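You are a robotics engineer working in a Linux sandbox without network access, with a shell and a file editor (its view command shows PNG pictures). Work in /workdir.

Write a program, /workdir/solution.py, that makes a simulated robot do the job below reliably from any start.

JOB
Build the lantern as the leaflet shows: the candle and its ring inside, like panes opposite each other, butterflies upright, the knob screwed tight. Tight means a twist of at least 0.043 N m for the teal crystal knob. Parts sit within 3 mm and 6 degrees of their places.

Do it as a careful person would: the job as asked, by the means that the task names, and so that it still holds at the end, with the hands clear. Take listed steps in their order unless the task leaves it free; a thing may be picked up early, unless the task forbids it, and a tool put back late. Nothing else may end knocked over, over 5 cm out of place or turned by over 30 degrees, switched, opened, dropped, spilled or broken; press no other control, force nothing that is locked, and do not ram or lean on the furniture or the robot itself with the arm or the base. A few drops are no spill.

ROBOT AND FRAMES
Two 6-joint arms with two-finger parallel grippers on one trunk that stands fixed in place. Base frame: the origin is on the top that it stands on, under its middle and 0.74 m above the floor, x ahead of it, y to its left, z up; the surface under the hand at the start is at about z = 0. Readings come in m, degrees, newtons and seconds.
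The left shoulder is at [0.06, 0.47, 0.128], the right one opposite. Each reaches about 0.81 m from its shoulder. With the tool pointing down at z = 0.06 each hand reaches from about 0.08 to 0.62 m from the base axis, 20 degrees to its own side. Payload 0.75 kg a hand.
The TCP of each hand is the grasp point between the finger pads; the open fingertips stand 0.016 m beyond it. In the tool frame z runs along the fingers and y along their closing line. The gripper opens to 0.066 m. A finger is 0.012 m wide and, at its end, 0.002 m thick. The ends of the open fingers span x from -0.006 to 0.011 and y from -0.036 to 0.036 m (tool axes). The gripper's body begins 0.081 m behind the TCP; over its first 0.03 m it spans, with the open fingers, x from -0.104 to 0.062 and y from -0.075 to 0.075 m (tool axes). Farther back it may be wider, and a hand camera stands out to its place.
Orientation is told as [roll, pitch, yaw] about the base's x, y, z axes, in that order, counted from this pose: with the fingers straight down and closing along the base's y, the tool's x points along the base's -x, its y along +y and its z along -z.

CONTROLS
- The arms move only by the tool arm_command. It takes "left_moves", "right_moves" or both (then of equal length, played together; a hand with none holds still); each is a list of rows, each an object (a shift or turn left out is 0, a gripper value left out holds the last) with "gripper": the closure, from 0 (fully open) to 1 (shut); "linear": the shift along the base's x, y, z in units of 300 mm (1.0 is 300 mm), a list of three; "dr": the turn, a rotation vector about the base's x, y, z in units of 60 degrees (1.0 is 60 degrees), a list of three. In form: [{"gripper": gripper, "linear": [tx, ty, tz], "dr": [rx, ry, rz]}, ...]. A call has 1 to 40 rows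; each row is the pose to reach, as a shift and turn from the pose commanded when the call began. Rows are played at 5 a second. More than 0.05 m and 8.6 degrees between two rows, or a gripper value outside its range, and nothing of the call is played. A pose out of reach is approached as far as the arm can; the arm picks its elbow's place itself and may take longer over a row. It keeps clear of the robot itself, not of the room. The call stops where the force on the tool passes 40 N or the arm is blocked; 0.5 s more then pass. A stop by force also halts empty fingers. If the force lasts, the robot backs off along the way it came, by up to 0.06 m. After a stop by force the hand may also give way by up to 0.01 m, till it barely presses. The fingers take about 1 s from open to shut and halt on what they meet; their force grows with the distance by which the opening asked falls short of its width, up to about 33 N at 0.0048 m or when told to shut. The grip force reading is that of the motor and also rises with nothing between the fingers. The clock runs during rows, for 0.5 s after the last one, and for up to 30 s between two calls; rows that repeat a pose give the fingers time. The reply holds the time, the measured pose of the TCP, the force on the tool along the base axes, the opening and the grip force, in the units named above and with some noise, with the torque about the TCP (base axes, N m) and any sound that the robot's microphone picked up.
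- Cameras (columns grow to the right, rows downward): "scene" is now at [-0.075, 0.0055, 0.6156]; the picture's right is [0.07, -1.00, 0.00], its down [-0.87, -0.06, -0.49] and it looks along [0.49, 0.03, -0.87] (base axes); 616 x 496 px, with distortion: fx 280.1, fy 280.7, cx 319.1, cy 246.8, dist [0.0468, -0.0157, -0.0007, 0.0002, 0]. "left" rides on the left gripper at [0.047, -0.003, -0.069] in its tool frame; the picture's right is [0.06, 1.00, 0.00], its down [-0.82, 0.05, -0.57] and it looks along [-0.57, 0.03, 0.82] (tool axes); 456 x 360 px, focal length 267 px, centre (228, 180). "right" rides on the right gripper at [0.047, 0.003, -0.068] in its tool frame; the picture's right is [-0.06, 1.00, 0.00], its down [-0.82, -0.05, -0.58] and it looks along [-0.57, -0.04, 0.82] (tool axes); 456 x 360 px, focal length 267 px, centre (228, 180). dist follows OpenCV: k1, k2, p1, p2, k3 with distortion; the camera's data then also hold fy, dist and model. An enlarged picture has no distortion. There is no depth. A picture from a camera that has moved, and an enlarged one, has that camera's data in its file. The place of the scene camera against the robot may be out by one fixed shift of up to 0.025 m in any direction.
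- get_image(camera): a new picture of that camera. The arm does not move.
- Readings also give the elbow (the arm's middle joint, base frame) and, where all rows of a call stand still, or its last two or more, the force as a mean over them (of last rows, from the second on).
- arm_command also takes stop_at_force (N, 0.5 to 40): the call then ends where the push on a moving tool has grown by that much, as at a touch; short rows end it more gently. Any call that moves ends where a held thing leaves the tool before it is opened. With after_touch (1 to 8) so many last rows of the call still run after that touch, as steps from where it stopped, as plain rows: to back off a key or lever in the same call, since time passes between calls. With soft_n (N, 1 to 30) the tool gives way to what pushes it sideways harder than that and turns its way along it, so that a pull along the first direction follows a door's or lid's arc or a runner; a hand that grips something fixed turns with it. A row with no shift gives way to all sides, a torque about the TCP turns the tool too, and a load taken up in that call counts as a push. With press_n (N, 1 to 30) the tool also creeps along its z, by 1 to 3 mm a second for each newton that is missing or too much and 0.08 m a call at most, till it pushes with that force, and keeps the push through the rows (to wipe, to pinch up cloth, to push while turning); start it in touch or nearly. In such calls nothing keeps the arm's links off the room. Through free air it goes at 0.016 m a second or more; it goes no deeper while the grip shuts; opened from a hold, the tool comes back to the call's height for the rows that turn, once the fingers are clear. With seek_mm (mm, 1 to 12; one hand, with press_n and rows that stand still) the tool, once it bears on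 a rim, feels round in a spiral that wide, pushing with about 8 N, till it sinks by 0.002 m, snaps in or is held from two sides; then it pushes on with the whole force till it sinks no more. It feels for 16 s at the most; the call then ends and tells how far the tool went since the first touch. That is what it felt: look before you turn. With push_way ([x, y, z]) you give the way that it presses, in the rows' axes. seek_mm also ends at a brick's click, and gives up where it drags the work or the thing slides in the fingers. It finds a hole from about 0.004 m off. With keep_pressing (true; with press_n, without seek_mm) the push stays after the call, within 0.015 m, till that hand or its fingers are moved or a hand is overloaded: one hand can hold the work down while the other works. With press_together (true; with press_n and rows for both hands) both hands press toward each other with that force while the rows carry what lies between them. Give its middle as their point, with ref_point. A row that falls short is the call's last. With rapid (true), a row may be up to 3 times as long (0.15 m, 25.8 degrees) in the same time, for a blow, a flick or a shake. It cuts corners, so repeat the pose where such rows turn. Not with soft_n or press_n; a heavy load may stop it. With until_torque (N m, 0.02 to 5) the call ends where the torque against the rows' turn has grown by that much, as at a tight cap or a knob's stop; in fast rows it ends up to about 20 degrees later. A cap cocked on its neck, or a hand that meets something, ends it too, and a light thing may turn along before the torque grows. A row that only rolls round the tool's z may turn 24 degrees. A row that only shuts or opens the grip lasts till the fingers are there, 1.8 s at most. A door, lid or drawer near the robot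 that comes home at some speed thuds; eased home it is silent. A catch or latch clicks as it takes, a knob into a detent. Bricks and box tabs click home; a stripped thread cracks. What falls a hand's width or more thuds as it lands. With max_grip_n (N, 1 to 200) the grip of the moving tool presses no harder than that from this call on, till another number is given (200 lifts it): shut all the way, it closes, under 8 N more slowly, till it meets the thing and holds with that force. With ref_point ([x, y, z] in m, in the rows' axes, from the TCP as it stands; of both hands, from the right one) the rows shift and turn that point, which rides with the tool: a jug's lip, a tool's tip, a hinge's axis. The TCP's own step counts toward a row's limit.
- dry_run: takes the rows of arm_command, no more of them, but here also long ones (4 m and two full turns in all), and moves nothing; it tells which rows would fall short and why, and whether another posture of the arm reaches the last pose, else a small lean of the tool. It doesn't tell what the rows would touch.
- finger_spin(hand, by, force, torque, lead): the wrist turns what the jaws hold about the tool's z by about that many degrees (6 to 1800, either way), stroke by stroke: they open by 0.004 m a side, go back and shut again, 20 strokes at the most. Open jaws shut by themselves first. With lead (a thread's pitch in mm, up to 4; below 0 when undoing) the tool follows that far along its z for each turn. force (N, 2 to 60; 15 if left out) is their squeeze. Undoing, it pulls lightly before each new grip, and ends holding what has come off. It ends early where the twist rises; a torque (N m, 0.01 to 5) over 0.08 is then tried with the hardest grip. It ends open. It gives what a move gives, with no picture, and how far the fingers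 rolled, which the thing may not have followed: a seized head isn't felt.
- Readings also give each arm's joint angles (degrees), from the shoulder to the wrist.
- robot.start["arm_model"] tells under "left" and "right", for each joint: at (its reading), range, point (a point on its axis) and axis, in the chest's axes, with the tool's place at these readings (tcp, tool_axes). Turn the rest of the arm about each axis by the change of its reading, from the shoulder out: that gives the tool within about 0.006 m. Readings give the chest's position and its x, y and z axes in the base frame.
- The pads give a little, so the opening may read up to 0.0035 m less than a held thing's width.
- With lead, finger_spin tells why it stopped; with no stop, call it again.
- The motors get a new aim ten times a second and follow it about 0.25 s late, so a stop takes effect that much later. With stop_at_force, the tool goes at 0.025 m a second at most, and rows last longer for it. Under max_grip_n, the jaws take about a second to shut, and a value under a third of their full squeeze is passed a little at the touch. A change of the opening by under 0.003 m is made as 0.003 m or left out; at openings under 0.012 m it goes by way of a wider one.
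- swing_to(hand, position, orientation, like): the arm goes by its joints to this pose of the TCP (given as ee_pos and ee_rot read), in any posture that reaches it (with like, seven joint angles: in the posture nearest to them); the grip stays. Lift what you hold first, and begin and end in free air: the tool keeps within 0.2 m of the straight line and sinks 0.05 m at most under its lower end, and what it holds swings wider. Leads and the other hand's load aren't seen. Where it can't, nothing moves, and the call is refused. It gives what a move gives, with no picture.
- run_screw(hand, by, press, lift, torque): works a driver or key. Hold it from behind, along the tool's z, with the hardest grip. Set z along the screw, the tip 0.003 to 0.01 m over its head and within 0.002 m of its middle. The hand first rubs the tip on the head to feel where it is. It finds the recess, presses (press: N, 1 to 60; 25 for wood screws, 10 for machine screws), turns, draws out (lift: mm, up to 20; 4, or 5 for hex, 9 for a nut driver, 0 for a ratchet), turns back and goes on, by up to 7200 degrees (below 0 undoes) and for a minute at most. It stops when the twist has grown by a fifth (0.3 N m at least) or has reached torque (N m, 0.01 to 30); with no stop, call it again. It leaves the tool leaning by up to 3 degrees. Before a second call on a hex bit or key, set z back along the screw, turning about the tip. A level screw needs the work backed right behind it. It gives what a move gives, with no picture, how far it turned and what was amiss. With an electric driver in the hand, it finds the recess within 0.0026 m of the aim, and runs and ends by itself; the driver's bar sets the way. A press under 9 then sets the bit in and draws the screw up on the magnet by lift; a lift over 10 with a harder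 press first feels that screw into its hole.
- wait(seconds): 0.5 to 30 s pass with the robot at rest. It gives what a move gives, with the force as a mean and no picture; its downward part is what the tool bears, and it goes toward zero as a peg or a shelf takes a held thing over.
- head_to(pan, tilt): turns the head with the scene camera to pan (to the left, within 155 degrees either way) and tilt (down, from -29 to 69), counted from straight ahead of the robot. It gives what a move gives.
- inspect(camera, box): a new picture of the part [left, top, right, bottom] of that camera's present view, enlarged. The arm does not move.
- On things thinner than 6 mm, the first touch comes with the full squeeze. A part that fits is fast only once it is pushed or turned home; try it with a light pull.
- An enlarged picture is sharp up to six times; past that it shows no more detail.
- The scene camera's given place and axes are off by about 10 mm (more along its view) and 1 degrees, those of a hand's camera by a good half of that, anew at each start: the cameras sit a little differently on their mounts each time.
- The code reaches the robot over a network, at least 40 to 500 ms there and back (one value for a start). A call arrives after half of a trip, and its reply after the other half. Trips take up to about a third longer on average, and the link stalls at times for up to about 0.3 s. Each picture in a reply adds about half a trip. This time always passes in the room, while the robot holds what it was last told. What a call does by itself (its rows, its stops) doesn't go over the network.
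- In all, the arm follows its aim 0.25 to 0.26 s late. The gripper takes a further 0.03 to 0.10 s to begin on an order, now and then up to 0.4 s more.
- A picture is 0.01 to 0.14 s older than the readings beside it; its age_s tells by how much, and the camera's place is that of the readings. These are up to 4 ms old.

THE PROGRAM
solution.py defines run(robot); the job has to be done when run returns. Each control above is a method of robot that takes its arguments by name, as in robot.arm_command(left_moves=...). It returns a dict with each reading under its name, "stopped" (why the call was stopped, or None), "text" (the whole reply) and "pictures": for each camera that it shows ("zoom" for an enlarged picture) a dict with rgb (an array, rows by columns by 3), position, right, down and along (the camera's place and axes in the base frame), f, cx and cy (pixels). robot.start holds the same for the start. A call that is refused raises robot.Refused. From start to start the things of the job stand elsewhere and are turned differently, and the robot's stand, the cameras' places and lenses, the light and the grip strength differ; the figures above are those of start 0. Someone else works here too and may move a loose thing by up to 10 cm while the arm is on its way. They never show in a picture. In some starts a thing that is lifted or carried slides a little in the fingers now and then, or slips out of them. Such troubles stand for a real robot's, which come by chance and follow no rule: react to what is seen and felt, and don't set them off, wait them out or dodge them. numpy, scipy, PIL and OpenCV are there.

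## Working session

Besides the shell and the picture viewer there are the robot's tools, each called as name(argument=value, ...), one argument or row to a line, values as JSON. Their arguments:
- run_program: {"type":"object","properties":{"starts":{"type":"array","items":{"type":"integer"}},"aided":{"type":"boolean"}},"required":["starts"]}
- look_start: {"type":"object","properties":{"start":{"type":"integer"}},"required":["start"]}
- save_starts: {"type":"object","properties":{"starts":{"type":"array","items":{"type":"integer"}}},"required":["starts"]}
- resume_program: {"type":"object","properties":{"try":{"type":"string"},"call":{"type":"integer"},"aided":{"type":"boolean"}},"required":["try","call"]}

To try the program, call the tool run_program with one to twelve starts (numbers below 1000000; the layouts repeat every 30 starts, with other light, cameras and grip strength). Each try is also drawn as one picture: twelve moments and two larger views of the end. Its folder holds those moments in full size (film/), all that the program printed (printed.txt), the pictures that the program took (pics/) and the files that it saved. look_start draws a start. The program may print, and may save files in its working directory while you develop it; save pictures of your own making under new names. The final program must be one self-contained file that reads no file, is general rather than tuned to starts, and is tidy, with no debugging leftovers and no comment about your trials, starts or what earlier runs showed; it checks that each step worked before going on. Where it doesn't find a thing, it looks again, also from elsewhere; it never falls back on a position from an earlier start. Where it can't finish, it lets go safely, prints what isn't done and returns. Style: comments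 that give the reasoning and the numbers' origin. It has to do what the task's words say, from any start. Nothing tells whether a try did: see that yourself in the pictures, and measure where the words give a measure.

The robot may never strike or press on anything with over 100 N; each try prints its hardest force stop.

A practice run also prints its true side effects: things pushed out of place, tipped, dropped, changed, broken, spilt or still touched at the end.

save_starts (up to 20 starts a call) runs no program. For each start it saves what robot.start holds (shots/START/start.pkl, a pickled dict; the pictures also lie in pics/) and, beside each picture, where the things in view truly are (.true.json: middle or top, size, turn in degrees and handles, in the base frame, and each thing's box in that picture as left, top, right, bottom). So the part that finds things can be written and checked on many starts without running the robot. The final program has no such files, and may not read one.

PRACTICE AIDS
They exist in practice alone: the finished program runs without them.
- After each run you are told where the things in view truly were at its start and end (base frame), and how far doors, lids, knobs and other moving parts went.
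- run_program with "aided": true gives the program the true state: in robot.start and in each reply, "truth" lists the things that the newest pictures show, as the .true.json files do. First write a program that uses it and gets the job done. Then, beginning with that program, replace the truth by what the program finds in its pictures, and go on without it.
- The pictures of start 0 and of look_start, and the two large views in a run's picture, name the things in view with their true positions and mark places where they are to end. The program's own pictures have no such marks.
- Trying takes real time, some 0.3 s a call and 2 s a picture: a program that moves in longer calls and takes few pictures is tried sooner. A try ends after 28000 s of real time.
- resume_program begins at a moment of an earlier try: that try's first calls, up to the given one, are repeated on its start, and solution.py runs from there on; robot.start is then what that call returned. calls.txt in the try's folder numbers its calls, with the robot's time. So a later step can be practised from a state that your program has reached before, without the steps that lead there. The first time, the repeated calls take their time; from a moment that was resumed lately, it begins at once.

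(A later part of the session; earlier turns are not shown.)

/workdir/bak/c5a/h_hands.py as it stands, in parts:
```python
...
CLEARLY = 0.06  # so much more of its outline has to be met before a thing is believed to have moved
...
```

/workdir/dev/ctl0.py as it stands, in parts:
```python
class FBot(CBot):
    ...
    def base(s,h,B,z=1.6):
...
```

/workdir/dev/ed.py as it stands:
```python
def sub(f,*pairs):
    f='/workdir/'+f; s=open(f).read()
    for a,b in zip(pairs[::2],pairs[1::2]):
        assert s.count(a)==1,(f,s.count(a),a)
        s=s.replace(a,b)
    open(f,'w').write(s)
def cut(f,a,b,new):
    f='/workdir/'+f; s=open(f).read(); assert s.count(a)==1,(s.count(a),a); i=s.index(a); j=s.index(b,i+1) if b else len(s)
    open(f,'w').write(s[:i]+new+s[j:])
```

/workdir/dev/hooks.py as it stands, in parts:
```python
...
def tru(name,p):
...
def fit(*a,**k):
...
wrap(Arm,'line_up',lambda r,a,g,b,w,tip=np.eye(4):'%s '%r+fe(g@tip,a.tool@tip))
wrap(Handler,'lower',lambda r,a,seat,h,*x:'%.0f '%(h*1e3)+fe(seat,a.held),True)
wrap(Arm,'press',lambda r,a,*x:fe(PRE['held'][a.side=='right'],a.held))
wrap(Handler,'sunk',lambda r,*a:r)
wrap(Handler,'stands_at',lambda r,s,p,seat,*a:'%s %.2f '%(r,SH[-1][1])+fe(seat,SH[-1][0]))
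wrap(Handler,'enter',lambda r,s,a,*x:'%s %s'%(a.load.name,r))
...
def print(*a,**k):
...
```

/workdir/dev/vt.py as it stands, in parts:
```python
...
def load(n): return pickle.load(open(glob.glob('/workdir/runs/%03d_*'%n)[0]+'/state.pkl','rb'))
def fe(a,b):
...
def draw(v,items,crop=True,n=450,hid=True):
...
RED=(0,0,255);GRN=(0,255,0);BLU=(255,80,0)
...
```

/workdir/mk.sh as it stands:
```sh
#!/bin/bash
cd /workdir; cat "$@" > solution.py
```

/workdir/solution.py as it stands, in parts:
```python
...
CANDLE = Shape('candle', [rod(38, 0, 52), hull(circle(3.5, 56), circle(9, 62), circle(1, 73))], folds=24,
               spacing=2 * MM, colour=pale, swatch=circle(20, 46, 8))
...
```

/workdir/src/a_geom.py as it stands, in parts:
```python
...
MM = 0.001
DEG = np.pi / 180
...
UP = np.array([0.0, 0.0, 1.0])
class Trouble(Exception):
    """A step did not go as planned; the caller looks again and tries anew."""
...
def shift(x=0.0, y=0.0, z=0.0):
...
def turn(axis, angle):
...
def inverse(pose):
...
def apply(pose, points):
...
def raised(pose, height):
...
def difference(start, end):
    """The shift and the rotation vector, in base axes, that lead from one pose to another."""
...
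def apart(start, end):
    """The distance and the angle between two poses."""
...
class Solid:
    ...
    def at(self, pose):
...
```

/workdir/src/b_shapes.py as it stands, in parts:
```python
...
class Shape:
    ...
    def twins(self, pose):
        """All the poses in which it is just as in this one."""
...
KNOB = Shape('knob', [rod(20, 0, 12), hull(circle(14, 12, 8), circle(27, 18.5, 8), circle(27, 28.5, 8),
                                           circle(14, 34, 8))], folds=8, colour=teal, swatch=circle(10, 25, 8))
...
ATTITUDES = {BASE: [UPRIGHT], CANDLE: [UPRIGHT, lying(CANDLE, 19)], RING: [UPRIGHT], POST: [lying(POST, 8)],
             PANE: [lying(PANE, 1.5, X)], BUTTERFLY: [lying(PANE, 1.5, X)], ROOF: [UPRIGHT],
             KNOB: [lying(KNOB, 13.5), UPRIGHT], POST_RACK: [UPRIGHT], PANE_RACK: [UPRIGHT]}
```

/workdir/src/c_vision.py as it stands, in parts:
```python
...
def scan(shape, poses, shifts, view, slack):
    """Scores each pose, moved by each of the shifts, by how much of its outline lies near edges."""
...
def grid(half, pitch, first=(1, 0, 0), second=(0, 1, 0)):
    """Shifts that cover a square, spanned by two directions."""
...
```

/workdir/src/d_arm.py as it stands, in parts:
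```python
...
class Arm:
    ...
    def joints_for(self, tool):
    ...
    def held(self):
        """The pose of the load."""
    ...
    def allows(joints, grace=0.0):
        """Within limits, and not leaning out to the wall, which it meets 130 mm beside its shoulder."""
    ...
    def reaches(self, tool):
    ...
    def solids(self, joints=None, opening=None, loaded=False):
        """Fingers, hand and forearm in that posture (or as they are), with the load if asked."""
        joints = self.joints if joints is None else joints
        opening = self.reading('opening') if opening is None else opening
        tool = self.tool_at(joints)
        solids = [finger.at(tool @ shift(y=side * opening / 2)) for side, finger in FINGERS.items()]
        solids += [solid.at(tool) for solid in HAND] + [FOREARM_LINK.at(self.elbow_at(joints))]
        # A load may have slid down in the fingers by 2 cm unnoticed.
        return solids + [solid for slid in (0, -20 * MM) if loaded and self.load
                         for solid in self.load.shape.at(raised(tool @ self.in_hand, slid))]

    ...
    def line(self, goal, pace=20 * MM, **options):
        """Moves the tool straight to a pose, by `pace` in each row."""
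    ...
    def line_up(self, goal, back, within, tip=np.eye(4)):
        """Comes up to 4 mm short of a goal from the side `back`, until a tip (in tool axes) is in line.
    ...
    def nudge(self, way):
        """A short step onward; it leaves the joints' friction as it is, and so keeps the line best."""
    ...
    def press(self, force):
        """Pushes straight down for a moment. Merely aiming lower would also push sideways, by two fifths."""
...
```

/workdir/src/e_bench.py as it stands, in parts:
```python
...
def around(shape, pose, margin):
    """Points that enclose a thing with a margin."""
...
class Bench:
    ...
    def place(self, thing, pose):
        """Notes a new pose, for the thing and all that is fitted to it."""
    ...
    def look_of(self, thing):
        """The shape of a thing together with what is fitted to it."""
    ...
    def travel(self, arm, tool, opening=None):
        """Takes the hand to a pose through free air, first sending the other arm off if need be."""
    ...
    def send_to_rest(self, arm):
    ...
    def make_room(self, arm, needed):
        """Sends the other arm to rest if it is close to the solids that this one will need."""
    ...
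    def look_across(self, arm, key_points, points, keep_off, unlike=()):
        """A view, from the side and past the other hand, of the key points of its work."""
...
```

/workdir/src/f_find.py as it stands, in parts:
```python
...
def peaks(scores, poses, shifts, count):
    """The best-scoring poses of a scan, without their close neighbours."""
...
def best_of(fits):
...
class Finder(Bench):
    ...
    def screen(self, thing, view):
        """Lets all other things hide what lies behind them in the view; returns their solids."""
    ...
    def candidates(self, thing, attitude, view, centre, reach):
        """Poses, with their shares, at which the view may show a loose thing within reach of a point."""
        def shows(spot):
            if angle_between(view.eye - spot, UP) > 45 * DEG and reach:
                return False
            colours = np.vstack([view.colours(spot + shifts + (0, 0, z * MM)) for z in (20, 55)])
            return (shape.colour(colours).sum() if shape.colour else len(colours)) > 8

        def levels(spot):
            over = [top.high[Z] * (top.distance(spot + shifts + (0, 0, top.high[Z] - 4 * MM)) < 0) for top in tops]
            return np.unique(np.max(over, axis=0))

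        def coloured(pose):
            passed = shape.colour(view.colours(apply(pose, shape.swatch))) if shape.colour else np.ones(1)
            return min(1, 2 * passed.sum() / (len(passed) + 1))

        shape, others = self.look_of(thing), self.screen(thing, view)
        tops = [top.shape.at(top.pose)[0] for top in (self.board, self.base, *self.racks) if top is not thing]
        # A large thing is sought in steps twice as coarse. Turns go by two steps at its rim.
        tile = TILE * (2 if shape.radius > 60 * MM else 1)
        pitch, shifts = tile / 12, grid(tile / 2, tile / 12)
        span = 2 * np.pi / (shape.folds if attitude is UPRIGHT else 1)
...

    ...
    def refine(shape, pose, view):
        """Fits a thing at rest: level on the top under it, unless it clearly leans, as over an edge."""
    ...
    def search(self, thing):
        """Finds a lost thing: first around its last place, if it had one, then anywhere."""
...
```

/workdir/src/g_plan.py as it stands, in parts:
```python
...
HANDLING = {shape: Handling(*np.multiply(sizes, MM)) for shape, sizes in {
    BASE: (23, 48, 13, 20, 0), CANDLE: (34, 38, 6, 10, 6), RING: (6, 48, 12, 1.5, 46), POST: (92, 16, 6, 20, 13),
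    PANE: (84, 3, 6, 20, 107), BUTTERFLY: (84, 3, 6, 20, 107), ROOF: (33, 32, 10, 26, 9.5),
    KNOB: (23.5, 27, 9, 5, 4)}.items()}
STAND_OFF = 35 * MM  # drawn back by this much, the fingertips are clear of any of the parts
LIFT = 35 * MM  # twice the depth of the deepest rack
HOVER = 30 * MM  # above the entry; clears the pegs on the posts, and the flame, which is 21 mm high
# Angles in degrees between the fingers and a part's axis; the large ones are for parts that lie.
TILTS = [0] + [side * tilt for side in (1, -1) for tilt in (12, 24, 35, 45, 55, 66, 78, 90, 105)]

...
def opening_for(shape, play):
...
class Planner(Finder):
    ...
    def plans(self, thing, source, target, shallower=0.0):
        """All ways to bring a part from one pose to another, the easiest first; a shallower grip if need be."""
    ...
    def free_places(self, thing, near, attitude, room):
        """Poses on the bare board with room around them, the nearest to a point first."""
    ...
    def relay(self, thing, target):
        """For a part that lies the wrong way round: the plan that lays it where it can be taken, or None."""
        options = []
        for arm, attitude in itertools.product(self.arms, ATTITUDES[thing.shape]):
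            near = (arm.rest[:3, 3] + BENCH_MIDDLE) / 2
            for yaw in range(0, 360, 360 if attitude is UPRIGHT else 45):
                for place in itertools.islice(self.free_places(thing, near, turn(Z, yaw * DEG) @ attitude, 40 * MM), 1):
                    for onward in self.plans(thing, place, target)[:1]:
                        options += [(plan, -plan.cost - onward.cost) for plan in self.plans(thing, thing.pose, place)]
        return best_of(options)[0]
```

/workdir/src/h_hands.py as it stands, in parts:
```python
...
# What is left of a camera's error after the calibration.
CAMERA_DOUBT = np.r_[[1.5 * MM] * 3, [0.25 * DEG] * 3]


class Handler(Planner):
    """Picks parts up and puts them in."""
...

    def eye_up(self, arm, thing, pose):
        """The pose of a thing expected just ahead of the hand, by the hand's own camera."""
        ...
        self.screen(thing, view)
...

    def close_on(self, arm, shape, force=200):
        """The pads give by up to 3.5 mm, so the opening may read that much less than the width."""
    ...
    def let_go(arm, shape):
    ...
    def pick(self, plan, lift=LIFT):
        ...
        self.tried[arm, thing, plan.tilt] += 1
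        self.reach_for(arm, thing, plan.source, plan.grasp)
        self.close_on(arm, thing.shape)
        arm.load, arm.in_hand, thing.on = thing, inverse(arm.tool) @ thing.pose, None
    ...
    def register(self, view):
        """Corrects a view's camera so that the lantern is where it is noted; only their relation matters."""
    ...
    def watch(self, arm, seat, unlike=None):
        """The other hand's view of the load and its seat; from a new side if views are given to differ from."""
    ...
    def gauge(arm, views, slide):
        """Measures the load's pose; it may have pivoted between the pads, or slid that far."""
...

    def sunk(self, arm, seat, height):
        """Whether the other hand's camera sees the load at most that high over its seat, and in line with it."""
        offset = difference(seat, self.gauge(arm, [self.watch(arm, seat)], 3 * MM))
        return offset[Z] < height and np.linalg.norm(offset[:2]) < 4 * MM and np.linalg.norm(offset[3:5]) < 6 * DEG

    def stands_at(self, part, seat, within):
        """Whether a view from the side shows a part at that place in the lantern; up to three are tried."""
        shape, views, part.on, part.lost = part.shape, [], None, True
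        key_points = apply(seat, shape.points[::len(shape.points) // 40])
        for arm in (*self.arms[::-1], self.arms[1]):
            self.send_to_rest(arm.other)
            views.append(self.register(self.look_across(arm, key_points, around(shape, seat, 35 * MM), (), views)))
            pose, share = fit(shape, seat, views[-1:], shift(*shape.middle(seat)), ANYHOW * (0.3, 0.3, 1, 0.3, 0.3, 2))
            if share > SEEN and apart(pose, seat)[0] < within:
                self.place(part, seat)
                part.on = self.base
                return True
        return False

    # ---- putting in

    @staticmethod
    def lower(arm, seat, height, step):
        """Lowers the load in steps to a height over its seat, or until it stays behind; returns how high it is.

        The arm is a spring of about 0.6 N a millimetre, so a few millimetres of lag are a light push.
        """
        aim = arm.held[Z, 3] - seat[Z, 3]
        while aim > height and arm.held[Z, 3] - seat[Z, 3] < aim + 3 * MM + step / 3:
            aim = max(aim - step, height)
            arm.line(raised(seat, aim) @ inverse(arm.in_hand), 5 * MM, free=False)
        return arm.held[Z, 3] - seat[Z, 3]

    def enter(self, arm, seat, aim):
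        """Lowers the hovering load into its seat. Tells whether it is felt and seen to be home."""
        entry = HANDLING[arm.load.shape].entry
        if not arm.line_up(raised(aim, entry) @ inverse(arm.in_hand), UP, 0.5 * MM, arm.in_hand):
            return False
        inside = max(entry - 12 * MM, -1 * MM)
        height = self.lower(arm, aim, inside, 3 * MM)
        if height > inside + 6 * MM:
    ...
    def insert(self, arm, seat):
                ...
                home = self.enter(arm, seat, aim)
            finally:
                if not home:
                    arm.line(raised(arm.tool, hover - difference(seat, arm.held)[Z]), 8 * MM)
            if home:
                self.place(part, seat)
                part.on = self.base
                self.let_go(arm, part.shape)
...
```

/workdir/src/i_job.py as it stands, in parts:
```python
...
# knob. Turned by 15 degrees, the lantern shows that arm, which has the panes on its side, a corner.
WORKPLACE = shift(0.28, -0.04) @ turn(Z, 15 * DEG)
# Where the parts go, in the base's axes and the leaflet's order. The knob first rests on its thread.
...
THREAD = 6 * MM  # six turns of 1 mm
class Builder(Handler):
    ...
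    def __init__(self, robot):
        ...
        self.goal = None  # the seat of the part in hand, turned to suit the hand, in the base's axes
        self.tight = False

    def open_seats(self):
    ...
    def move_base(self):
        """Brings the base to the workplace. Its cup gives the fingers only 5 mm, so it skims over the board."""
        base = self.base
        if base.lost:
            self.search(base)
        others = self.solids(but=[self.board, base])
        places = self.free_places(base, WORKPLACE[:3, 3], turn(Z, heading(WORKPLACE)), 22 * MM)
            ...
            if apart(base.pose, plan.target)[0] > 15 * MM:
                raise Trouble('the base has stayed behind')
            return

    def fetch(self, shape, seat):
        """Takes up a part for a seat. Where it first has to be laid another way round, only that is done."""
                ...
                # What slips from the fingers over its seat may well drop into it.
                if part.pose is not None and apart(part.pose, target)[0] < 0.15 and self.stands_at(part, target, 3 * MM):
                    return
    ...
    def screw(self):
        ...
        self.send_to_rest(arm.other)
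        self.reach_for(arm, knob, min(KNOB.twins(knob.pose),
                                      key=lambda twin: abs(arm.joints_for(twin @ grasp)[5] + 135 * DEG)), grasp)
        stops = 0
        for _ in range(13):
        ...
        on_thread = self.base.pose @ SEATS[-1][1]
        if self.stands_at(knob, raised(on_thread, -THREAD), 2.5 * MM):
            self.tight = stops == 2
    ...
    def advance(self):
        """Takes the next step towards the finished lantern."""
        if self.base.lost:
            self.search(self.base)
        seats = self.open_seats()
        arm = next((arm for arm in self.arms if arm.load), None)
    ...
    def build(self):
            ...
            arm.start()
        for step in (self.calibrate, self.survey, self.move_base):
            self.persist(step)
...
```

```bash
cd /workdir && cat > /tmp/ed3.py <<'E'
exec(open('/workdir/dev/ed.py').read())
sub('src/d_arm.py',"by 2 cm unnoticed","by 3 cm unnoticed","(0, -20 * MM) if loaded","(0, -30 * MM) if loaded")
sub('src/g_plan.py',"LIFT = 35 * MM  # twice the depth of the deepest rack","LIFT = 55 * MM  # frees a part from the deepest rack (18 mm), even if it slides 3 cm in the fingers",
"HOVER = 30 * MM  # above the entry; clears the pegs on the posts, and the flame, which is 21 mm high","HOVER = 40 * MM  # above the entry; a part that has slid as far still clears the posts' pegs")
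cut('src/h_hands.py','    def eye_up(','    def close_on(','''    def eye_up(self, arm, thing):
        """Brings the pose of a thing just ahead of the hand up to date, by the hand's own camera."""
        shape, middle = self.look_of(thing), shift(*thing.middle)
        view = self.view(arm, around(shape, thing.pose, 15 * MM))
        self.screen(thing, view)
        poses = [middle @ turn(Z, yaw * DEG) @ inverse(middle) @ thing.pose for yaw in range(-20, 21, 2)]
        shifts = grid(12 * MM, 1.5 * MM)
        moved = best_of(self.refine(shape, guess, view)
                        for guess in peaks(scan(shape, poses, shifts, view, 1 * MM), poses, shifts, 2))
        unmoved = self.refine(shape, thing.pose, view)
        pose, share = moved if moved[1] > unmoved[1] + CLEARLY else unmoved
        if share < 0.8 * SEEN:
            thing.lost, thing.on = True, None
            raise Trouble(f'the {thing.name} is not where it should be')
        self.place(thing, pose)

    def reach_for(self, arm, thing, grasp):
        """Brings the open fingers round a thing, after a last look from the stand-off."""
        stand_off = grasp @ shift(z=-STAND_OFF)
        self.make_room(arm, arm.solids(arm.joints_for(thing.pose @ grasp)))
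        self.travel(arm, thing.pose @ stand_off, opening_for(thing.shape, 11 * MM))
        for _ in range(3):
            # Posts hide each other and a pane shows only its edge, so their whole rack is gone by.
            self.eye_up(arm, thing.on if thing.on in self.racks else thing)
            if apart(arm.tool, thing.pose @ stand_off)[0] < 5 * MM:
                break
            arm.line(thing.pose @ stand_off, 10 * MM)
        goal = thing.pose @ grasp
        if not arm.line_up(goal, -goal[:3, Z], 1 * MM):
            self.let_go(arm, thing.shape)
            raise Trouble(f'the fingers did not get round the {thing.name}')
        arm.nudge(-goal[:3, Z] * (inverse(goal) @ arm.tool)[Z, 3])

''')
sub('src/h_hands.py',"""        self.reach_for(arm, thing, plan.source, plan.grasp)
""","""        thing.pose = plan.source
        self.reach_for(arm, thing, plan.grasp)
""","CAMERA_DOUBT = np.r_[[1.5 * MM] * 3, [0.25 * DEG] * 3]\n","""CAMERA_DOUBT = np.r_[[1.5 * MM] * 3, [0.25 * DEG] * 3]
FINE = 4 * MM  # the step with which an arm strays least, by a third of a millimetre
""")
cut('src/h_hands.py','    def sunk(',None,'''    def sunk(self, arm, seat, height):
        """Whether the other hand's camera sees the load at most that high over its seat, and in line with it."""
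        offset = difference(seat, self.gauge(arm, [self.watch(arm, seat)], 15 * MM))
        if np.linalg.norm(offset[:2]) > 4 * MM or np.linalg.norm(offset[3:5]) > 6 * DEG:
            return False
        arm.in_hand = inverse(arm.tool) @ raised(arm.held, offset[Z] - self.height_over(arm, seat))
        return offset[Z] < height

    def stands_at(self, part, seat, watcher):
        """Whether a view from the side shows a part at that place in the lantern; up to three are tried."""
        shape, views = part.shape, []
        key_points = apply(seat, shape.points[::len(shape.points) // 40])
        part.pose, part.on, part.lost = seat, None, False
        try:
            for arm in (watcher, watcher.other, watcher):
                view = self.register(self.look_across(arm, key_points, around(shape, seat, 35 * MM), (), views))
                self.screen(part, view)
                pose, share = fit(shape, seat, [view], shift(*part.middle), ANYHOW * (0.3, 0.3, 1, 0.3, 0.3, 2))
                if share > SEEN and np.linalg.norm(shape.middle(pose) - part.middle) < 2.5 * MM:
                    part.on = self.base
                    break
                views.append(view)
                self.send_to_rest(arm)
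        finally:
            part.lost = part.on is None
        return not part.lost

    # ---- putting in

    @staticmethod
    def height_over(arm, seat):
        return arm.held[Z, 3] - seat[Z, 3]

    def lower(self, arm, seat, height, step=FINE):
        """Lowers the load in steps to a height over its seat, or until it stays behind; returns how high it is.

        The arm is a spring of about 0.6 N a millimetre, so a few millimetres of lag are a light push.
        """
        aim = self.height_over(arm, seat)
        while aim > height and self.height_over(arm, seat) < aim + 3 * MM + step / 3:
            drop, aim = min(step, aim - height), max(aim - step, height)
            if step > FINE:
                arm.line(raised(seat, aim) @ inverse(arm.in_hand), 5 * MM, free=False)
            else:
                arm.nudge(-drop * UP)
        return self.height_over(arm, seat)

    def enter(self, arm, seat, aim):
        """Lowers the hovering load into its seat. Tells whether it is felt and seen to be home."""
        entry = HANDLING[arm.load.shape].entry
        deep, inside = entry > 20 * MM, max(entry - 14 * MM, -1 * MM)
        if (not arm.line_up(raised(aim, entry) @ inverse(arm.in_hand), UP, 0.5 * MM, arm.in_hand)
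                or self.lower(arm, aim, inside) > inside + 6 * MM):
            return False
        if deep:
            # A pane that catches on a post pivots in the fingers without holding the hand back.
            if not self.sunk(arm, seat, entry - 5 * MM):
                return False
            if self.lower(arm, aim, 5 * MM, 15 * MM) < 10 * MM:
                self.lower(arm, aim, -1 * MM)
        if 1.5 * MM < self.height_over(arm, seat) < 10 * MM:
            arm.press(4)
        # On a long way down a part may slide in the fingers, and be home before the hand is.
        return (deep or self.height_over(arm, seat) < 3 * MM) and self.sunk(arm, seat, min(entry / 2, 3 * MM))

    def insert(self, arm, seat):
        """Fits the load to the lantern. Whatever else happens, it is not left half in."""
        part, hover = arm.load, HANDLING[arm.load.shape].entry + HOVER
        self.travel(arm, raised(seat, hover) @ inverse(arm.in_hand))
        for attempt in range(6):
            views = []
            for _ in range(2):
                views.append(self.watch(arm, seat, views))
            arm.in_hand = inverse(arm.tool) @ self.gauge(arm, views, 33 * MM)
            # Should the same aim fail twice, the fault is in the aim; so then it is varied.
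            aim, home = shift(*self.chance.normal(0, 0.8 * MM * (attempt > 1), 2)) @ seat, False
            try:
                arm.line(raised(aim, hover - 15 * MM) @ inverse(arm.in_hand), 10 * MM)
                home = self.enter(arm, seat, aim)
            finally:
                if not home:
                    arm.line(raised(arm.tool, hover - 10 * MM - self.height_over(arm, seat)), 8 * MM)
            if home:
                part.pose, part.lost = seat, True
                self.let_go(arm, part.shape)
                if not self.stands_at(part, seat, arm.other):
                    raise Trouble(f'the {part.name} has not stayed in its seat')
                return
        raise Trouble(f'the {part.name} does not go in')

    def set_down(self, arm, pose):
        """Lowers the load, which is over that pose, until it rests."""
        thing = arm.load
        arm.line_up(pose @ inverse(arm.in_hand), UP, 1 * MM, arm.in_hand)
        self.lower(arm, pose, -3 * MM)
        self.place(thing, pose)
        self.let_go(arm, thing.shape)
        self.eye_up(arm, thing)

    def carry_to(self, arm, pose):
        self.travel(arm, raised(pose, LIFT) @ inverse(arm.in_hand))
        self.set_down(arm, pose)
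''')
sub('src/i_job.py',"self.stands_at(part, target, 3 * MM)","self.stands_at(part, target, self.arms[1])",
"""        self.reach_for(arm, knob, min(KNOB.twins(knob.pose),
                                      key=lambda twin: abs(arm.joints_for(twin @ grasp)[5] + 135 * DEG)), grasp)
""","""        knob.pose = min(KNOB.twins(knob.pose), key=lambda twin: abs(arm.joints_for(twin @ grasp)[5] + 135 * DEG))
        self.reach_for(arm, knob, grasp)
""","if self.stands_at(knob, raised(on_thread, -THREAD), 2.5 * MM):","if self.stands_at(knob, raised(on_thread, -THREAD), arm):",
"        self.tight = False\n","        self.base_moves = 3  # how often moving the base may still be tried\n        self.tight = False\n",
"""        base = self.base
        if base.lost:
            self.search(base)
""","""        base, self.goal = self.base, None
        self.base_moves -= 1
""",
"""                raise Trouble('the base has stayed behind')
            return
""","""                raise Trouble('the base has stayed behind')
            break
        self.base_moves = 0
""",
"""        if self.base.lost:
            self.search(self.base)
""","""        for carrier in (self.base, *self.racks):
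            if carrier.lost:
                self.search(carrier)
""",
"""            finally:
                # Unless the lantern was at fault, the part goes back to be taken anew.
                self.goal = self.goal if self.base.lost else None
        elif seats:""","""            finally:
                # A part that has not gone in is put back and taken anew, unless a rack makes that harder still.
                self.goal = self.goal if self.base.lost or arm.load in self.posts + self.panes else None
        elif self.base_moves:
            self.move_base()
        elif seats:""",
"(self.calibrate, self.survey, self.move_base)","(self.calibrate, self.survey)")
s=open('/workdir/dev/hooks.py').read()
import re
s=re.sub(r"wrap\(Handler,'eye_up'.*\n","""_eye=Handler.eye_up
def eye_up(s,a,t):
    p=t.pose
    try: _eye(s,a,t)
    except Trouble: log('eye_up TROUBLE v%d %.2f'%(len(VIEWS)-1,max(x for _,x in SH[-6:]))); raise
    log('eye_up','v%d '%(len(VIEWS)-1)+share(t.pose)+fe(p,t.pose)+' '+tru(t.name,t.middle))
Handler.eye_up=eye_up
""",s)
s=s.replace("lambda r,a,seat,h,*x:'%.0f '%(h*1e3)+fe(seat,a.held),True)","lambda r,s,a,seat,h,*x:'%.0f '%(h*1e3)+fe(seat,a.held))")
s=s.replace("'%s %.2f '%(r,SH[-1][1])+fe(seat,SH[-1][0])","'%s %s %.2f '%(p.name,r,SH[-1][1])+fe(seat,SH[-1][0])")
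open('/workdir/dev/hooks.py','w').write(s)
E
python3 /tmp/ed3.py; cat dev/t_plan.py
```

```text
exec(open('/workdir/dev/vt.py').read())
import json
def world(i):
    T={}
    for f in glob.glob(f'/workdir/shots/{i}/pics/*.true.json'):
        for t in json.load(open(f))['things']:
            if t['name'] in TRUE: T[TRUE[t['name']]]=t
    b=Builder(FakeRobot(i)); b.surveyed=True
    c=np.array(T['post rack']['centre'])-(.05,.125,0) if 'post rack' in T else np.array(T['pane rack']['centre'])-(.05,-.155,0) if 'pane rack' in T else T['board']['centre']
    b.place(b.board,shift(c[0],c[1])); b.fill_racks()
    for k,p in enumerate(b.panes): p.shape=(BUTTERFLY,PANE)[k//2]
    for t in (b.base,b.candle,b.ring,b.roof,b.knob):
        if t.name not in T: return None
        d=T[t.name]; b.place(t,shift(*d['centre'])@turn(Z,d['yaw']*DEG)@turn(Y,-d['tilt']*DEG*(d['tilt']>10))@shift(z=-t.shape.height/2))
    return b
if __name__=='__main__':
  for i in map(int,sys.argv[1:]):
    b=world(i); t0=time.time()
    if b is None: print(i,'incomplete'); continue
    o=[]
    def note(p): o.append('%s:%s%d/%.1f'%(p.thing.name[:2],p.arm.side[0],p.tilt,p.cost)); p.thing.pose=p.target
    T=next(b.free_places(b.base,WORKPLACE[:3,3],turn(Z,15*DEG),22*MM)); p=b.plans(b.base,b.base.pose,T)[0]; note(p)
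    others = BOARD.at(b.board.pose)[1:] + b.solids(but=[b.board, b.base])
    o.append('[%d %d]'%(min(gap(BASE.at(pose), others) for pose in straight(p.source, p.target, 10 * MM))*1e3,apart(p.source,p.target)[1]/DEG))
    for sh,seat in SEATS:
        parts=[x for x in b.things if x.shape is sh and x.on is not b.base]; T=b.base.pose@seat
        for k in range(2):
            ps=[p for x in parts for p in b.plans(x,x.pose,T)]
            if ps:
                p=min(ps,key=lambda p:p.cost); note(p); p.thing.on=b.base
                if p.cost<.8 and sh in (POST,PANE,BUTTERFLY): o.pop()
                break
            p=b.relay(parts[0],T)
            if p is None: o.append(sh.name+':NONE'); parts[0].pose=T; parts[0].on=b.base; break
            o.append('RELAY%d'%(p.target[2,2]>.5)); note(p)
    print(i,*o,'%.0fs'%(time.time()-t0),flush=True)
```

```bash
cd /workdir && sed -i 's/b.place(b.board,shift(c\[0\],c\[1\])); b.fill_racks()/b.lay_out(shift(c[0],c[1])); b.place(b.board,b.board.pose)/; s/BOARD.at(b.board.pose)\[1:\] + //' dev/t_plan.py && (python3 dev/t_plan.py $(seq 0 14) > /tmp/p1.txt 2>&1 & python3 dev/t_plan.py $(seq 15 29) > /tmp/p2.txt 2>&1; wait); cat /tmp/p1.txt /tmp/p2.txt | sed 's/\[[^]]*\] //'
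```

```text
0 ba:r24/0.5 ca:l24/0.2 ri:r12/0.1 bu:r24/1.5 ro:l24/0.2 kn:r55/0.6 3s
1 ba:r12/0.1 ca:l24/0.3 ri:r12/0.1 te:r24/1.5 ro:l24/0.2 RELAY0 kn:r-105/0.7 kn:r-66/0.7 13s
2 ba:r12/0.1 ca:l24/0.2 ri:r12/0.1 te:r24/1.5 ro:l24/0.2 kn:r66/1.1 4s
3 ba:r12/0.1 ca:l24/0.2 ri:r-12/0.1 te:r24/1.5 ro:l24/0.1 RELAY0 kn:r-105/0.0 kn:r-66/0.7 13s
4 ba:r12/0.2 ca:l-24/0.5 ri:r-12/0.1 te:r24/1.5 ro:l24/0.2 kn:r66/0.6 4s
5 ba:r24/0.2 ca:l24/0.2 ri:r12/0.1 bu:r24/1.5 ro:l24/0.1 kn:r45/0.6 4s
6 ba:r12/0.1 ca:l24/0.2 ri:r12/0.0 te:r24/1.5 ro:l24/0.2 kn:r-66/1.0 4s
7 ba:r24/0.2 ca:l24/0.2 ri:r12/0.1 bu:r24/1.5 ro:l24/0.1 kn:r55/0.5 3s
8 ba:r12/0.1 ca:l-24/0.4 ri:r12/0.1 te:r24/1.5 ro:l24/0.2 kn:r66/0.6 3s
9 ba:r12/0.1 ca:l24/0.2 ri:r12/0.1 te:r24/1.5 ro:l24/0.1 kn:r55/0.6 4s
10 ba:r12/0.1 ca:l66/1.0 ri:r12/0.1 te:r24/1.5 ro:l24/0.2 kn:r45/0.4 3s
11 ba:r12/0.1 ca:l24/0.2 ri:r12/0.1 te:r24/1.5 ro:l24/0.1 kn:r45/0.5 3s
12 ba:r12/0.1 RELAY0 ca:l105/0.6 ca:r45/0.9 ri:r12/0.1 bu:r24/1.5 te:r24/1.5 ro:l24/0.2 kn:r66/0.6 23s
13 ba:r24/0.3 ca:r-12/0.1 ri:r0/0.0 ro:l35/0.4 kn:r45/0.6 3s
14 ba:r12/0.1 ca:l24/0.2 ri:r12/0.0 te:r24/1.5 ro:l24/0.1 kn:r66/0.6 4s
15 ba:r12/0.1 ca:l24/0.2 ri:r12/0.0 te:r24/1.5 ro:l24/0.2 kn:r-66/1.3 3s
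16 ba:r24/0.2 ca:l24/0.3 ri:r12/0.1 bu:r24/1.7 teal pane:NONE ro:l24/0.2 kn:r-66/0.7 6s
17 ba:r12/0.1 ca:l24/0.2 ri:r12/0.1 te:r24/1.5 ro:l24/0.1 kn:r66/0.6 4s
18 ba:r12/0.1 ca:l-24/0.4 ri:r12/0.1 te:r24/1.5 ro:l24/0.1 kn:r45/0.5 4s
19 ba:r12/0.1 ca:l24/0.2 ri:r-24/0.4 te:r24/1.5 ro:l24/0.1 kn:r-66/0.8 4s
20 ba:r24/0.2 ca:l24/0.2 ri:r12/0.1 bu:r24/1.5 ro:l24/0.1 kn:r45/0.4 3s
21 ba:r12/0.1 ca:l24/0.2 ri:r12/0.1 te:r24/1.5 ro:l24/0.1 kn:r-66/1.3 4s
22 ba:r12/0.2 ca:l24/0.3 ri:r24/0.2 bu:r24/1.6 teal pane:NONE ro:l24/0.2 kn:r-66/1.3 6s
23 ba:r12/0.1 ca:l24/0.2 ri:r12/0.0 te:r24/1.5 ro:l24/0.2 RELAY0 kn:r90/0.1 kn:r45/0.6 13s
24 ba:r12/0.1 ca:l24/0.2 ri:r12/0.1 te:r24/1.5 ro:l24/0.2 kn:r45/0.5 3s
25 ba:r12/0.1 ca:l24/0.2 ri:r12/0.1 te:r24/1.5 ro:l24/0.2 kn:r45/0.5 3s
26 ba:r12/0.1 ca:l24/0.2 ri:r12/0.1 te:r24/1.5 ro:l24/0.2 RELAY0 kn:r90/0.0 kn:r-55/0.8 13s
27 ba:r12/0.1 ca:l24/0.2 ri:r12/0.1 te:r24/1.5 ro:l24/0.2 RELAY0 kn:r-105/0.0 kn:r-66/0.7 13s
28 ba:r12/0.1 ca:l24/0.2 ri:r12/0.0 ro:l24/0.2 kn:r55/0.5 3s
29 ba:r12/0.1 ca:l24/0.2 ri:r12/0.1 te:r24/1.5 ro:l24/0.2 RELAY0 kn:r90/0.0 kn:r45/0.5 12s
```

```bash
cd /workdir && sed -i 's/WORKPLACE = shift(0.28, -0.04)/WORKPLACE = shift(0.255, -0.04)/' src/i_job.py && (python3 dev/t_plan.py 0 2 4 8 10 12 13 15 > /tmp/p1.txt 2>&1 & python3 dev/t_plan.py 16 18 19 20 21 22 24 25 28 > /tmp/p2.txt 2>&1; wait); cat /tmp/p1.txt /tmp/p2.txt
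```

```text
0 ba:r24/0.5 [13 77] ca:l24/0.2 ri:r12/0.0 ro:l24/0.2 kn:r55/0.6 3s
2 ba:r12/0.0 [23 45] ca:l24/0.2 ri:r12/0.1 ro:l24/0.2 kn:r66/1.2 4s
4 ba:r0/0.2 [12 87] ca:l-24/0.5 ri:r-12/0.1 ro:l24/0.2 kn:r66/0.6 3s
8 ba:r12/0.1 [18 58] ca:l-24/0.4 ri:r12/0.0 ro:l24/0.1 kn:r66/0.6 3s
10 ba:r12/0.1 [30 17] ca:l66/1.2 ri:r12/0.0 ro:l24/0.1 kn:r45/0.4 3s
12 ba:r12/0.1 [6 92] candle:NONE ri:r12/0.1 te:r24/1.5 ro:l24/0.2 kn:r66/0.7 16s
13 ba:r24/0.3 [16 22] ca:r-12/0.1 ri:r0/0.0 ro:l35/0.3 kn:r45/0.6 3s
15 ba:r12/0.1 [19 5] ca:l24/0.2 ri:r12/0.0 ro:l24/0.1 kn:r-66/1.3 3s
16 ba:r24/0.2 [16 32] ca:l24/0.3 ri:r12/0.1 bu:r24/1.6 te:r24/1.7 ro:l24/0.3 kn:r-66/0.7 3s
18 ba:r12/0.0 [30 16] ca:l-24/0.4 ri:r12/0.0 ro:l24/0.1 kn:r45/0.5 3s
19 ba:r12/0.1 [22 10] ca:l24/0.2 ri:r-24/0.4 ro:l24/0.1 kn:r-66/0.8 3s
20 ba:r24/0.2 [8 70] ca:l24/0.2 ri:r12/0.0 ro:l24/0.1 kn:r45/0.4 3s
21 ba:r12/0.1 [20 4] ca:l24/0.2 ri:r12/0.0 ro:l24/0.1 kn:r-66/1.3 3s
22 ba:r12/0.2 [20 75] ca:l24/0.3 ri:r24/0.2 bu:r24/1.6 te:r24/1.7 ro:l24/0.2 kn:r-66/1.3 3s
24 ba:r12/0.0 [30 17] ca:l24/0.2 ri:r12/0.0 ro:l24/0.2 kn:r45/0.5 3s
25 ba:r12/0.1 [16 77] ca:l24/0.2 ri:r12/0.1 ro:l24/0.1 kn:r45/0.5 3s
28 ba:r12/0.1 [23 7] ca:l24/0.2 ri:r12/0.0 ro:l24/0.1 kn:r55/0.5 3s
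```

```bash
cd /workdir && cat > /tmp/ed4.py <<'E'
exec(open('/workdir/dev/ed.py').read())
sub('src/i_job.py','shift(0.255, -0.04)','shift(0.265, -0.04)')
sub('src/g_plan.py',"HOVER = 40 * MM  # above the entry; a part that has slid as far still clears the posts' pegs","HOVER = 30 * MM  # the least height above the entry; clears the posts' pegs, and the flame, which is 21 mm high")
cut('src/g_plan.py',"        options = []\n        for arm, attitude",None,'''        options = []
        for attitude, yaw in itertools.product(ATTITUDES[thing.shape], range(0, 360, 12)):
            near = thing.middle + self.chance.uniform(0, 1, 3) * (BENCH_MIDDLE - thing.middle)
            for place in itertools.islice(self.free_places(thing, near, turn(Z, yaw * DEG) @ attitude, 35 * MM), 1):
                for plan in self.plans(thing, thing.pose, place)[:1]:
                    options += [(plan, -plan.cost - onward.cost) for onward in self.plans(thing, place, target)]
        return best_of(options)[0]
''')
sub('src/h_hands.py',"""        self.travel(arm, raised(seat, hover) @ inverse(arm.in_hand))
""","""        # It may have slid down on the way, so it comes in higher where the arm's reach allows.
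        hover += max(extra * arm.reaches(raised(seat, hover + extra) @ inverse(arm.in_hand))
                     for extra in np.arange(16) * MM)
        self.travel(arm, raised(seat, hover) @ inverse(arm.in_hand))
""","arm.line(raised(aim, hover - 15 * MM) @","arm.line(raised(aim, entry + 20 * MM) @",
"raised(arm.tool, hover - 10 * MM - self.height_over(arm, seat))","raised(arm.tool, entry + HOVER - self.height_over(arm, seat))",
"part, hover = arm.load, HANDLING[arm.load.shape].entry + HOVER\n","part, entry = arm.load, HANDLING[arm.load.shape].entry\n",
"""        hover += max(extra * arm.reaches(raised(seat, hover + extra) @ inverse(arm.in_hand))
                     for extra in np.arange(16) * MM)
        self.travel(arm, raised(seat, hover) @ inverse(arm.in_hand))
""","""        tools = [raised(seat, entry + HOVER + extra * MM) @ inverse(arm.in_hand) for extra in (15, 10, 5, 0)]
        self.travel(arm, next(filter(arm.reaches, tools), tools[-1]))
""")
E
python3 /tmp/ed4.py;  (python3 dev/t_plan.py 1 3 12 16 22 > /tmp/p1.txt 2>&1 & python3 dev/t_plan.py 23 26 27 29 10 0 > /tmp/p2.txt 2>&1; wait); cat /tmp/p1.txt /tmp/p2.txt
```

```text
1 ba:r12/0.0 [14 57] ca:l24/0.2 ri:r12/0.0 ro:l24/0.2 RELAY0 kn:r105/0.8 kn:r66/0.6 29s
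3 ba:r12/0.1 [30 17] ca:l24/0.2 ri:r-12/0.1 ro:l24/0.1 RELAY0 kn:r-105/0.1 kn:r45/0.5 26s
12 ba:r12/0.1 [6 92] RELAY0 ca:l105/0.3 ca:l-35/0.8 ri:r12/0.1 te:r24/1.5 ro:l24/0.2 kn:r66/0.6 64s
16 ba:r24/0.2 [16 32] ca:l24/0.3 ri:r12/0.1 bu:r24/1.6 te:r24/1.6 ro:l24/0.3 kn:r-66/0.7 4s
22 ba:r12/0.2 [20 75] ca:l24/0.3 ri:r24/0.2 bu:r24/1.6 te:r24/1.6 ro:l24/0.2 kn:r-66/1.3 3s
23 ba:r12/0.1 [26 19] ca:l24/0.2 ri:r12/0.0 ro:l24/0.2 RELAY0 kn:r90/0.0 kn:r66/0.6 30s
26 ba:r12/0.1 [22 35] ca:l24/0.2 ri:r12/0.1 ro:l24/0.2 RELAY0 kn:r90/0.0 kn:r45/0.4 31s
27 ba:r12/0.1 [18 2] ca:l24/0.2 ri:r12/0.1 ro:l24/0.1 RELAY0 kn:r-105/0.1 kn:r45/0.4 28s
29 ba:r12/0.1 [4 109] ca:l24/0.2 ri:r12/0.0 ro:l24/0.2 RELAY0 kn:r90/0.0 kn:r55/0.5 27s
10 ba:r12/0.1 [30 17] ca:l66/1.2 ri:r12/0.1 ro:l24/0.1 kn:r45/0.4 4s
0 ba:r24/0.5 [13 77] ca:l24/0.2 ri:r12/0.1 ro:l24/0.2 kn:r55/0.6 3s
```

```bash
cd /workdir && sed -i 's/(12, 24, 35, 45, 55, 66, 78, 90, 105)/(10, 17, 24, 35, 45, 55, 66, 78, 90, 105)/' src/g_plan.py && ./mk.sh src/[a-i]_*.py dev/dbg.py dev/hooks.py && python3 -c "
import ast;ast.parse(open('solution.py').read())" && grep -n "fill_racks\|POST_SLOTS\|PANE_SLOTS\|self.other(" solution.py; cat dev/t_survey.py
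```

```text
exec(open('/workdir/dev/vt.py').read())
for r in sys.argv[1:]:
    st=loadr(r); b=Finder(FakeRobot()); D=st['views']
    TR={TRUE[t['name']]:t for t in truths(st) if t['name'] in TRUE}
    O=[d for d in D if 'overview' in d['tag']][:12]; b.base.pose=O[0]['things'][1][2]; setarms(b,O[0])
    for d in D:
        if 'sight_base' in d['tag']:
            v=mkview(d,b,False); p=b.spot_base(v,b.base.middle*(1,1,0),0)
            if p is not None: b.sightings.append(Sighting(b.base,p,v))
    print(r,b.adjust(b.sightings)); e0=[a.errors for a in b.arms]
    V=[mkview(d,b,False) for d in O]
    _a=b.adjust; b.adjust=lambda s:print(_a(s))
    t=time.time(); b.find_board(V); print(time.time()-t,b.board.pose[:3,3]*1e3,heading(b.board.pose)/DEG)
    for a,e in zip(b.arms,e0): print(a.errors/ERROR_SPREAD, (a.errors-e)[14:17]*1e3)
    G=shift(*TR['post rack']['centre'])@shift(-.05,-.125,-.019)@inverse(b.board.pose)
    print('base',(apply(G,b.base.middle)-TR['base']['centre'])*1e3)
    for th in (b.roof,b.candle,b.ring,b.knob):
        c=apply(inverse(G),TR[th.name]['centre'])
        for att in ATTITUDES[th.shape]:
            t=time.time(); g=sorted([x for v in V for x in b.candidates(th,att,v,BENCH_MIDDLE,BENCH_REACH)],key=lambda x:-x[1])
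            print(' ',th.name,'%.1fs'%(time.time()-t),' '.join('%.2f@%d'%(s,np.linalg.norm(th.shape.middle(q)-c)*1e3) for q,s in g[:9]))
            if g and np.linalg.norm(th.shape.middle(g[0][0])-c)<.01: break
        o=[]
        for d in D:
            if 'confirm' in d['tag']:
                v=mkview(d,b,False); p,_=v.project(c)
                if np.abs(p-v.size/2).max()<60:
                    q,s=best_of(b.candidates(th,att,v,c,0)); o.append('%s %.2f'%(None if q is None else ((th.shape.middle(q)-c)*1e3).round(1),s))
        print('     ',*o); th.pose=g[0][0] if g else None
```

```bash
cd /workdir && sed -i 's/Sighting(b.base,p,v)/Sighting(b.base,BASE,p,v)/; s/b.base.pose=O\[0\]\[.things.\]\[1\]\[2\];/b.place(b.base,O[0]["things"][1][2]);/' dev/t_survey.py && python3 dev/t_survey.py 031_start12 | cut -c1-200; cat > dev/lint.py <<'E'
import ast,builtins,sys,re
s=open(sys.argv[1] if len(sys.argv)>1 else '/workdir/solution.py').read().split('# ======================= development')[0]; t=ast.parse(s)
defs=set(dir(builtins))
for n in ast.walk(t):
    if isinstance(n,(ast.FunctionDef,ast.ClassDef)): defs.add(n.name)
    elif isinstance(n,ast.Name) and isinstance(n.ctx,ast.Store): defs.add(n.id)
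    elif isinstance(n,ast.arg): defs.add(n.arg)
    elif isinstance(n,ast.alias): defs.add(n.asname or n.name)
    elif isinstance(n,ast.ExceptHandler): defs.add(n.name)
print('undefined',{n.id for n in ast.walk(t) if isinstance(n,ast.Name)}-defs)
print('unused',[d for d in defs-set(dir(builtins)) if d and len(re.findall(r'\b%s\b'%d,s))==1])
print('long',[i+1 for i,l in enumerate(s.split('\n')) if len(l)>120], len(s.split('\n')))
E
python3 dev/lint.py
```

```text
031_start12 [0.18 0.16 0.09 0.33 0.22 0.1  0.25 0.11 0.3  0.39 0.23 0.42 0.37 0.33]
[0.21 0.15 0.14 0.32 0.24 0.12 0.26 0.19 0.45 0.26 0.13 0.44 0.44 0.45 0.18 0.21 0.23 1.34 0.14 0.15 0.3  0.16 0.19 0.2  0.28 0.13]
4.149955749511719 [219.11 -22.24   0.  ] 0.629478923198944
[ 0.22 -0.21  0.31  0.36  1.56 -0.31  0.09 -0.17  0.27 -0.11  0.02  0.45 -0.13  0.1  -0.18  0.47  0.91 -1.27  1.27  0.79] [-0.32 -0.32  0.55]
[ 0.73  0.41 -0.33 -1.53 -0.62 -1.25 -0.14  0.02 -0.27  0.11  0.05  0.22  0.19  0.34  1.26 -0.96  0.66 -1.13  0.55 -0.25] [-0.1  -0.31  0.44]
base [-35.14 -12.85   0.  ]
  roof 4.5s 0.85@0 0.81@7 0.81@0 0.81@2 0.81@3 0.80@2 0.69@3 0.54@359 0.49@13
      [-0.3 -0.1  0.3] 0.84 [-0.2  0.4  0.5] 0.90
  candle 1.8s 0.79@129 0.53@340 0.52@340 0.51@235 0.48@104 0.48@301 0.46@84
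  candle 8.4s 0.89@218 0.75@206 0.71@319 0.63@204 0.61@333 0.60@103 0.59@298 0.58@120 0.58@279
      [-0.4  0.2 -0.1] 0.90 [-0.4  0.4  0.3] 0.83
  ring 1.6s 0.89@0 0.79@0 0.74@0 0.62@5 0.55@224 0.55@4 0.49@98 0.48@11 0.47@223
      [-0.   0.4 -0.2] 0.91 [-0.5  0.2  0.1] 0.84
  knob 1.6s 0.76@1 0.69@0 0.67@0 0.66@1 0.65@0 0.62@0 0.61@0 0.59@0 0.59@1
      [-0.5  0.1 -0.6] 0.89 [-0.6  0.1 -0.6] 0.89
undefined set()
unused []
long [1124, 1598, 1615] 1727
```

```bash
cd /workdir && cat >> dev/t_survey.py <<'E'
    ims=[]
    for att in ATTITUDES[CANDLE]:
        g=sorted([(*x,v) for v in V for x in b.candidates(b.candle,att,v,BENCH_MIDDLE,BENCH_REACH)],key=lambda x:-x[1])[:5]
        ims+=[draw(v,[(CANDLE,q,RED)],n=220) for q,s,v in g]; print([(q[:3,3]*1e3).round() for q,s,v in g])
    cv2.imwrite('/tmp/a.png',np.vstack([np.hstack(ims[:5]),np.hstack(ims[5:])]))
E
python3 dev/t_survey.py 031_start12 | tail -2; sed -n '1124p;1598p;1615p' solution.py
```

```text
[array([249., -43.,  28.]), array([233., 319.,   0.]), array([230., 319.,   8.]), array([ 260., -201.,   32.]), array([209., -67.,  28.])]
[array([ 47., 170.,  19.]), array([ -5., 174.,  19.]), array([256., 249.,  27.]), array([ -4., 172.,  23.]), array([ 378., -194.,   54.])]
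        fits = [(pose, share * coloured(pose)) for pose, share in (self.refine(shape, guess, view) for guess in guesses)]
        for plan in (plan for place in itertools.islice(places, 0, 60, 6) for plan in self.plans(base, base.pose, place)):
                if part.pose is not None and apart(part.pose, target)[0] < 0.15 and self.stands_at(part, target, self.arms[1]):
```

View /tmp/a.png

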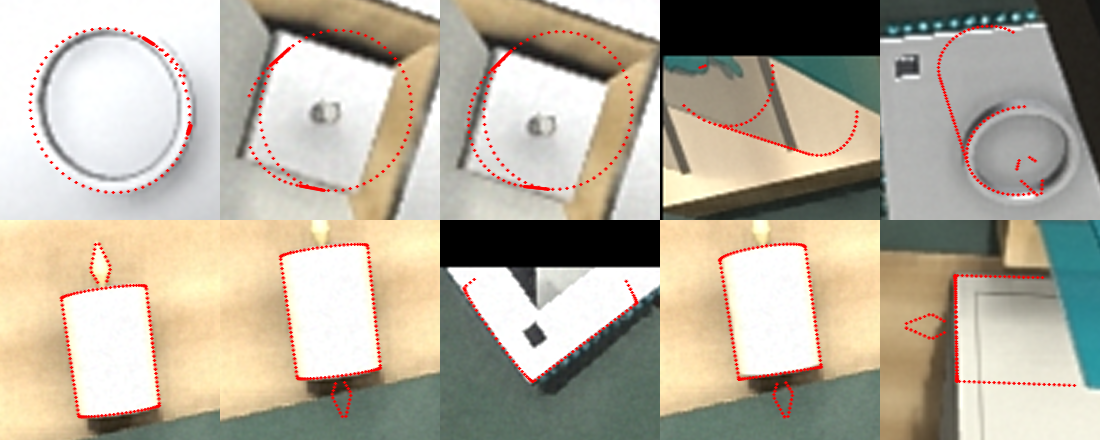

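```bash
cd /workdir && cat > /tmp/ed5.py <<'E'
exec(open('/workdir/dev/ed.py').read())
sub('src/f_find.py',"""        tops = [top.shape.at(top.pose)[0] for top in (self.board, self.base, *self.racks) if top is not thing]
""","""        # Only what has fallen may lie on the base or on a rack.
        tops = [self.board] if thing.pose is None else [self.board, self.base, *self.racks]
        tops = [top.shape.at(top.pose)[0] for top in tops if top is not thing]
""","""        fits = [(pose, share * coloured(pose)) for pose, share in (self.refine(shape, guess, view) for guess in guesses)]
""","""        fits = [self.refine(shape, guess, view) for guess in guesses]
        fits = [(pose, share * coloured(pose)) for pose, share in fits]
""")
sub('src/i_job.py',"""        for plan in (plan for place in itertools.islice(places, 0, 60, 6) for plan in self.plans(base, base.pose, place)):
""","""        plans = (plan for place in itertools.islice(places, 0, 60, 6) for plan in self.plans(base, base.pose, place))
        if plan := next(plans, None):
""","""                raise Trouble('the base has stayed behind')
            break
""","""                raise Trouble('the base has stayed behind')
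""","""                if part.pose is not None and apart(part.pose, target)[0] < 0.15 and self.stands_at(part, target, self.arms[1]):
""","""                was_near = part.pose is not None and apart(part.pose, target)[0] < 0.16
                if was_near and self.stands_at(part, target, self.arms[1]):
""")
E
python3 /tmp/ed5.py; ./mk.sh src/[a-i]_*.py dev/dbg.py dev/hooks.py; python3 dev/lint.py
```

```text
undefined set()
unused []
long [] 1731
```

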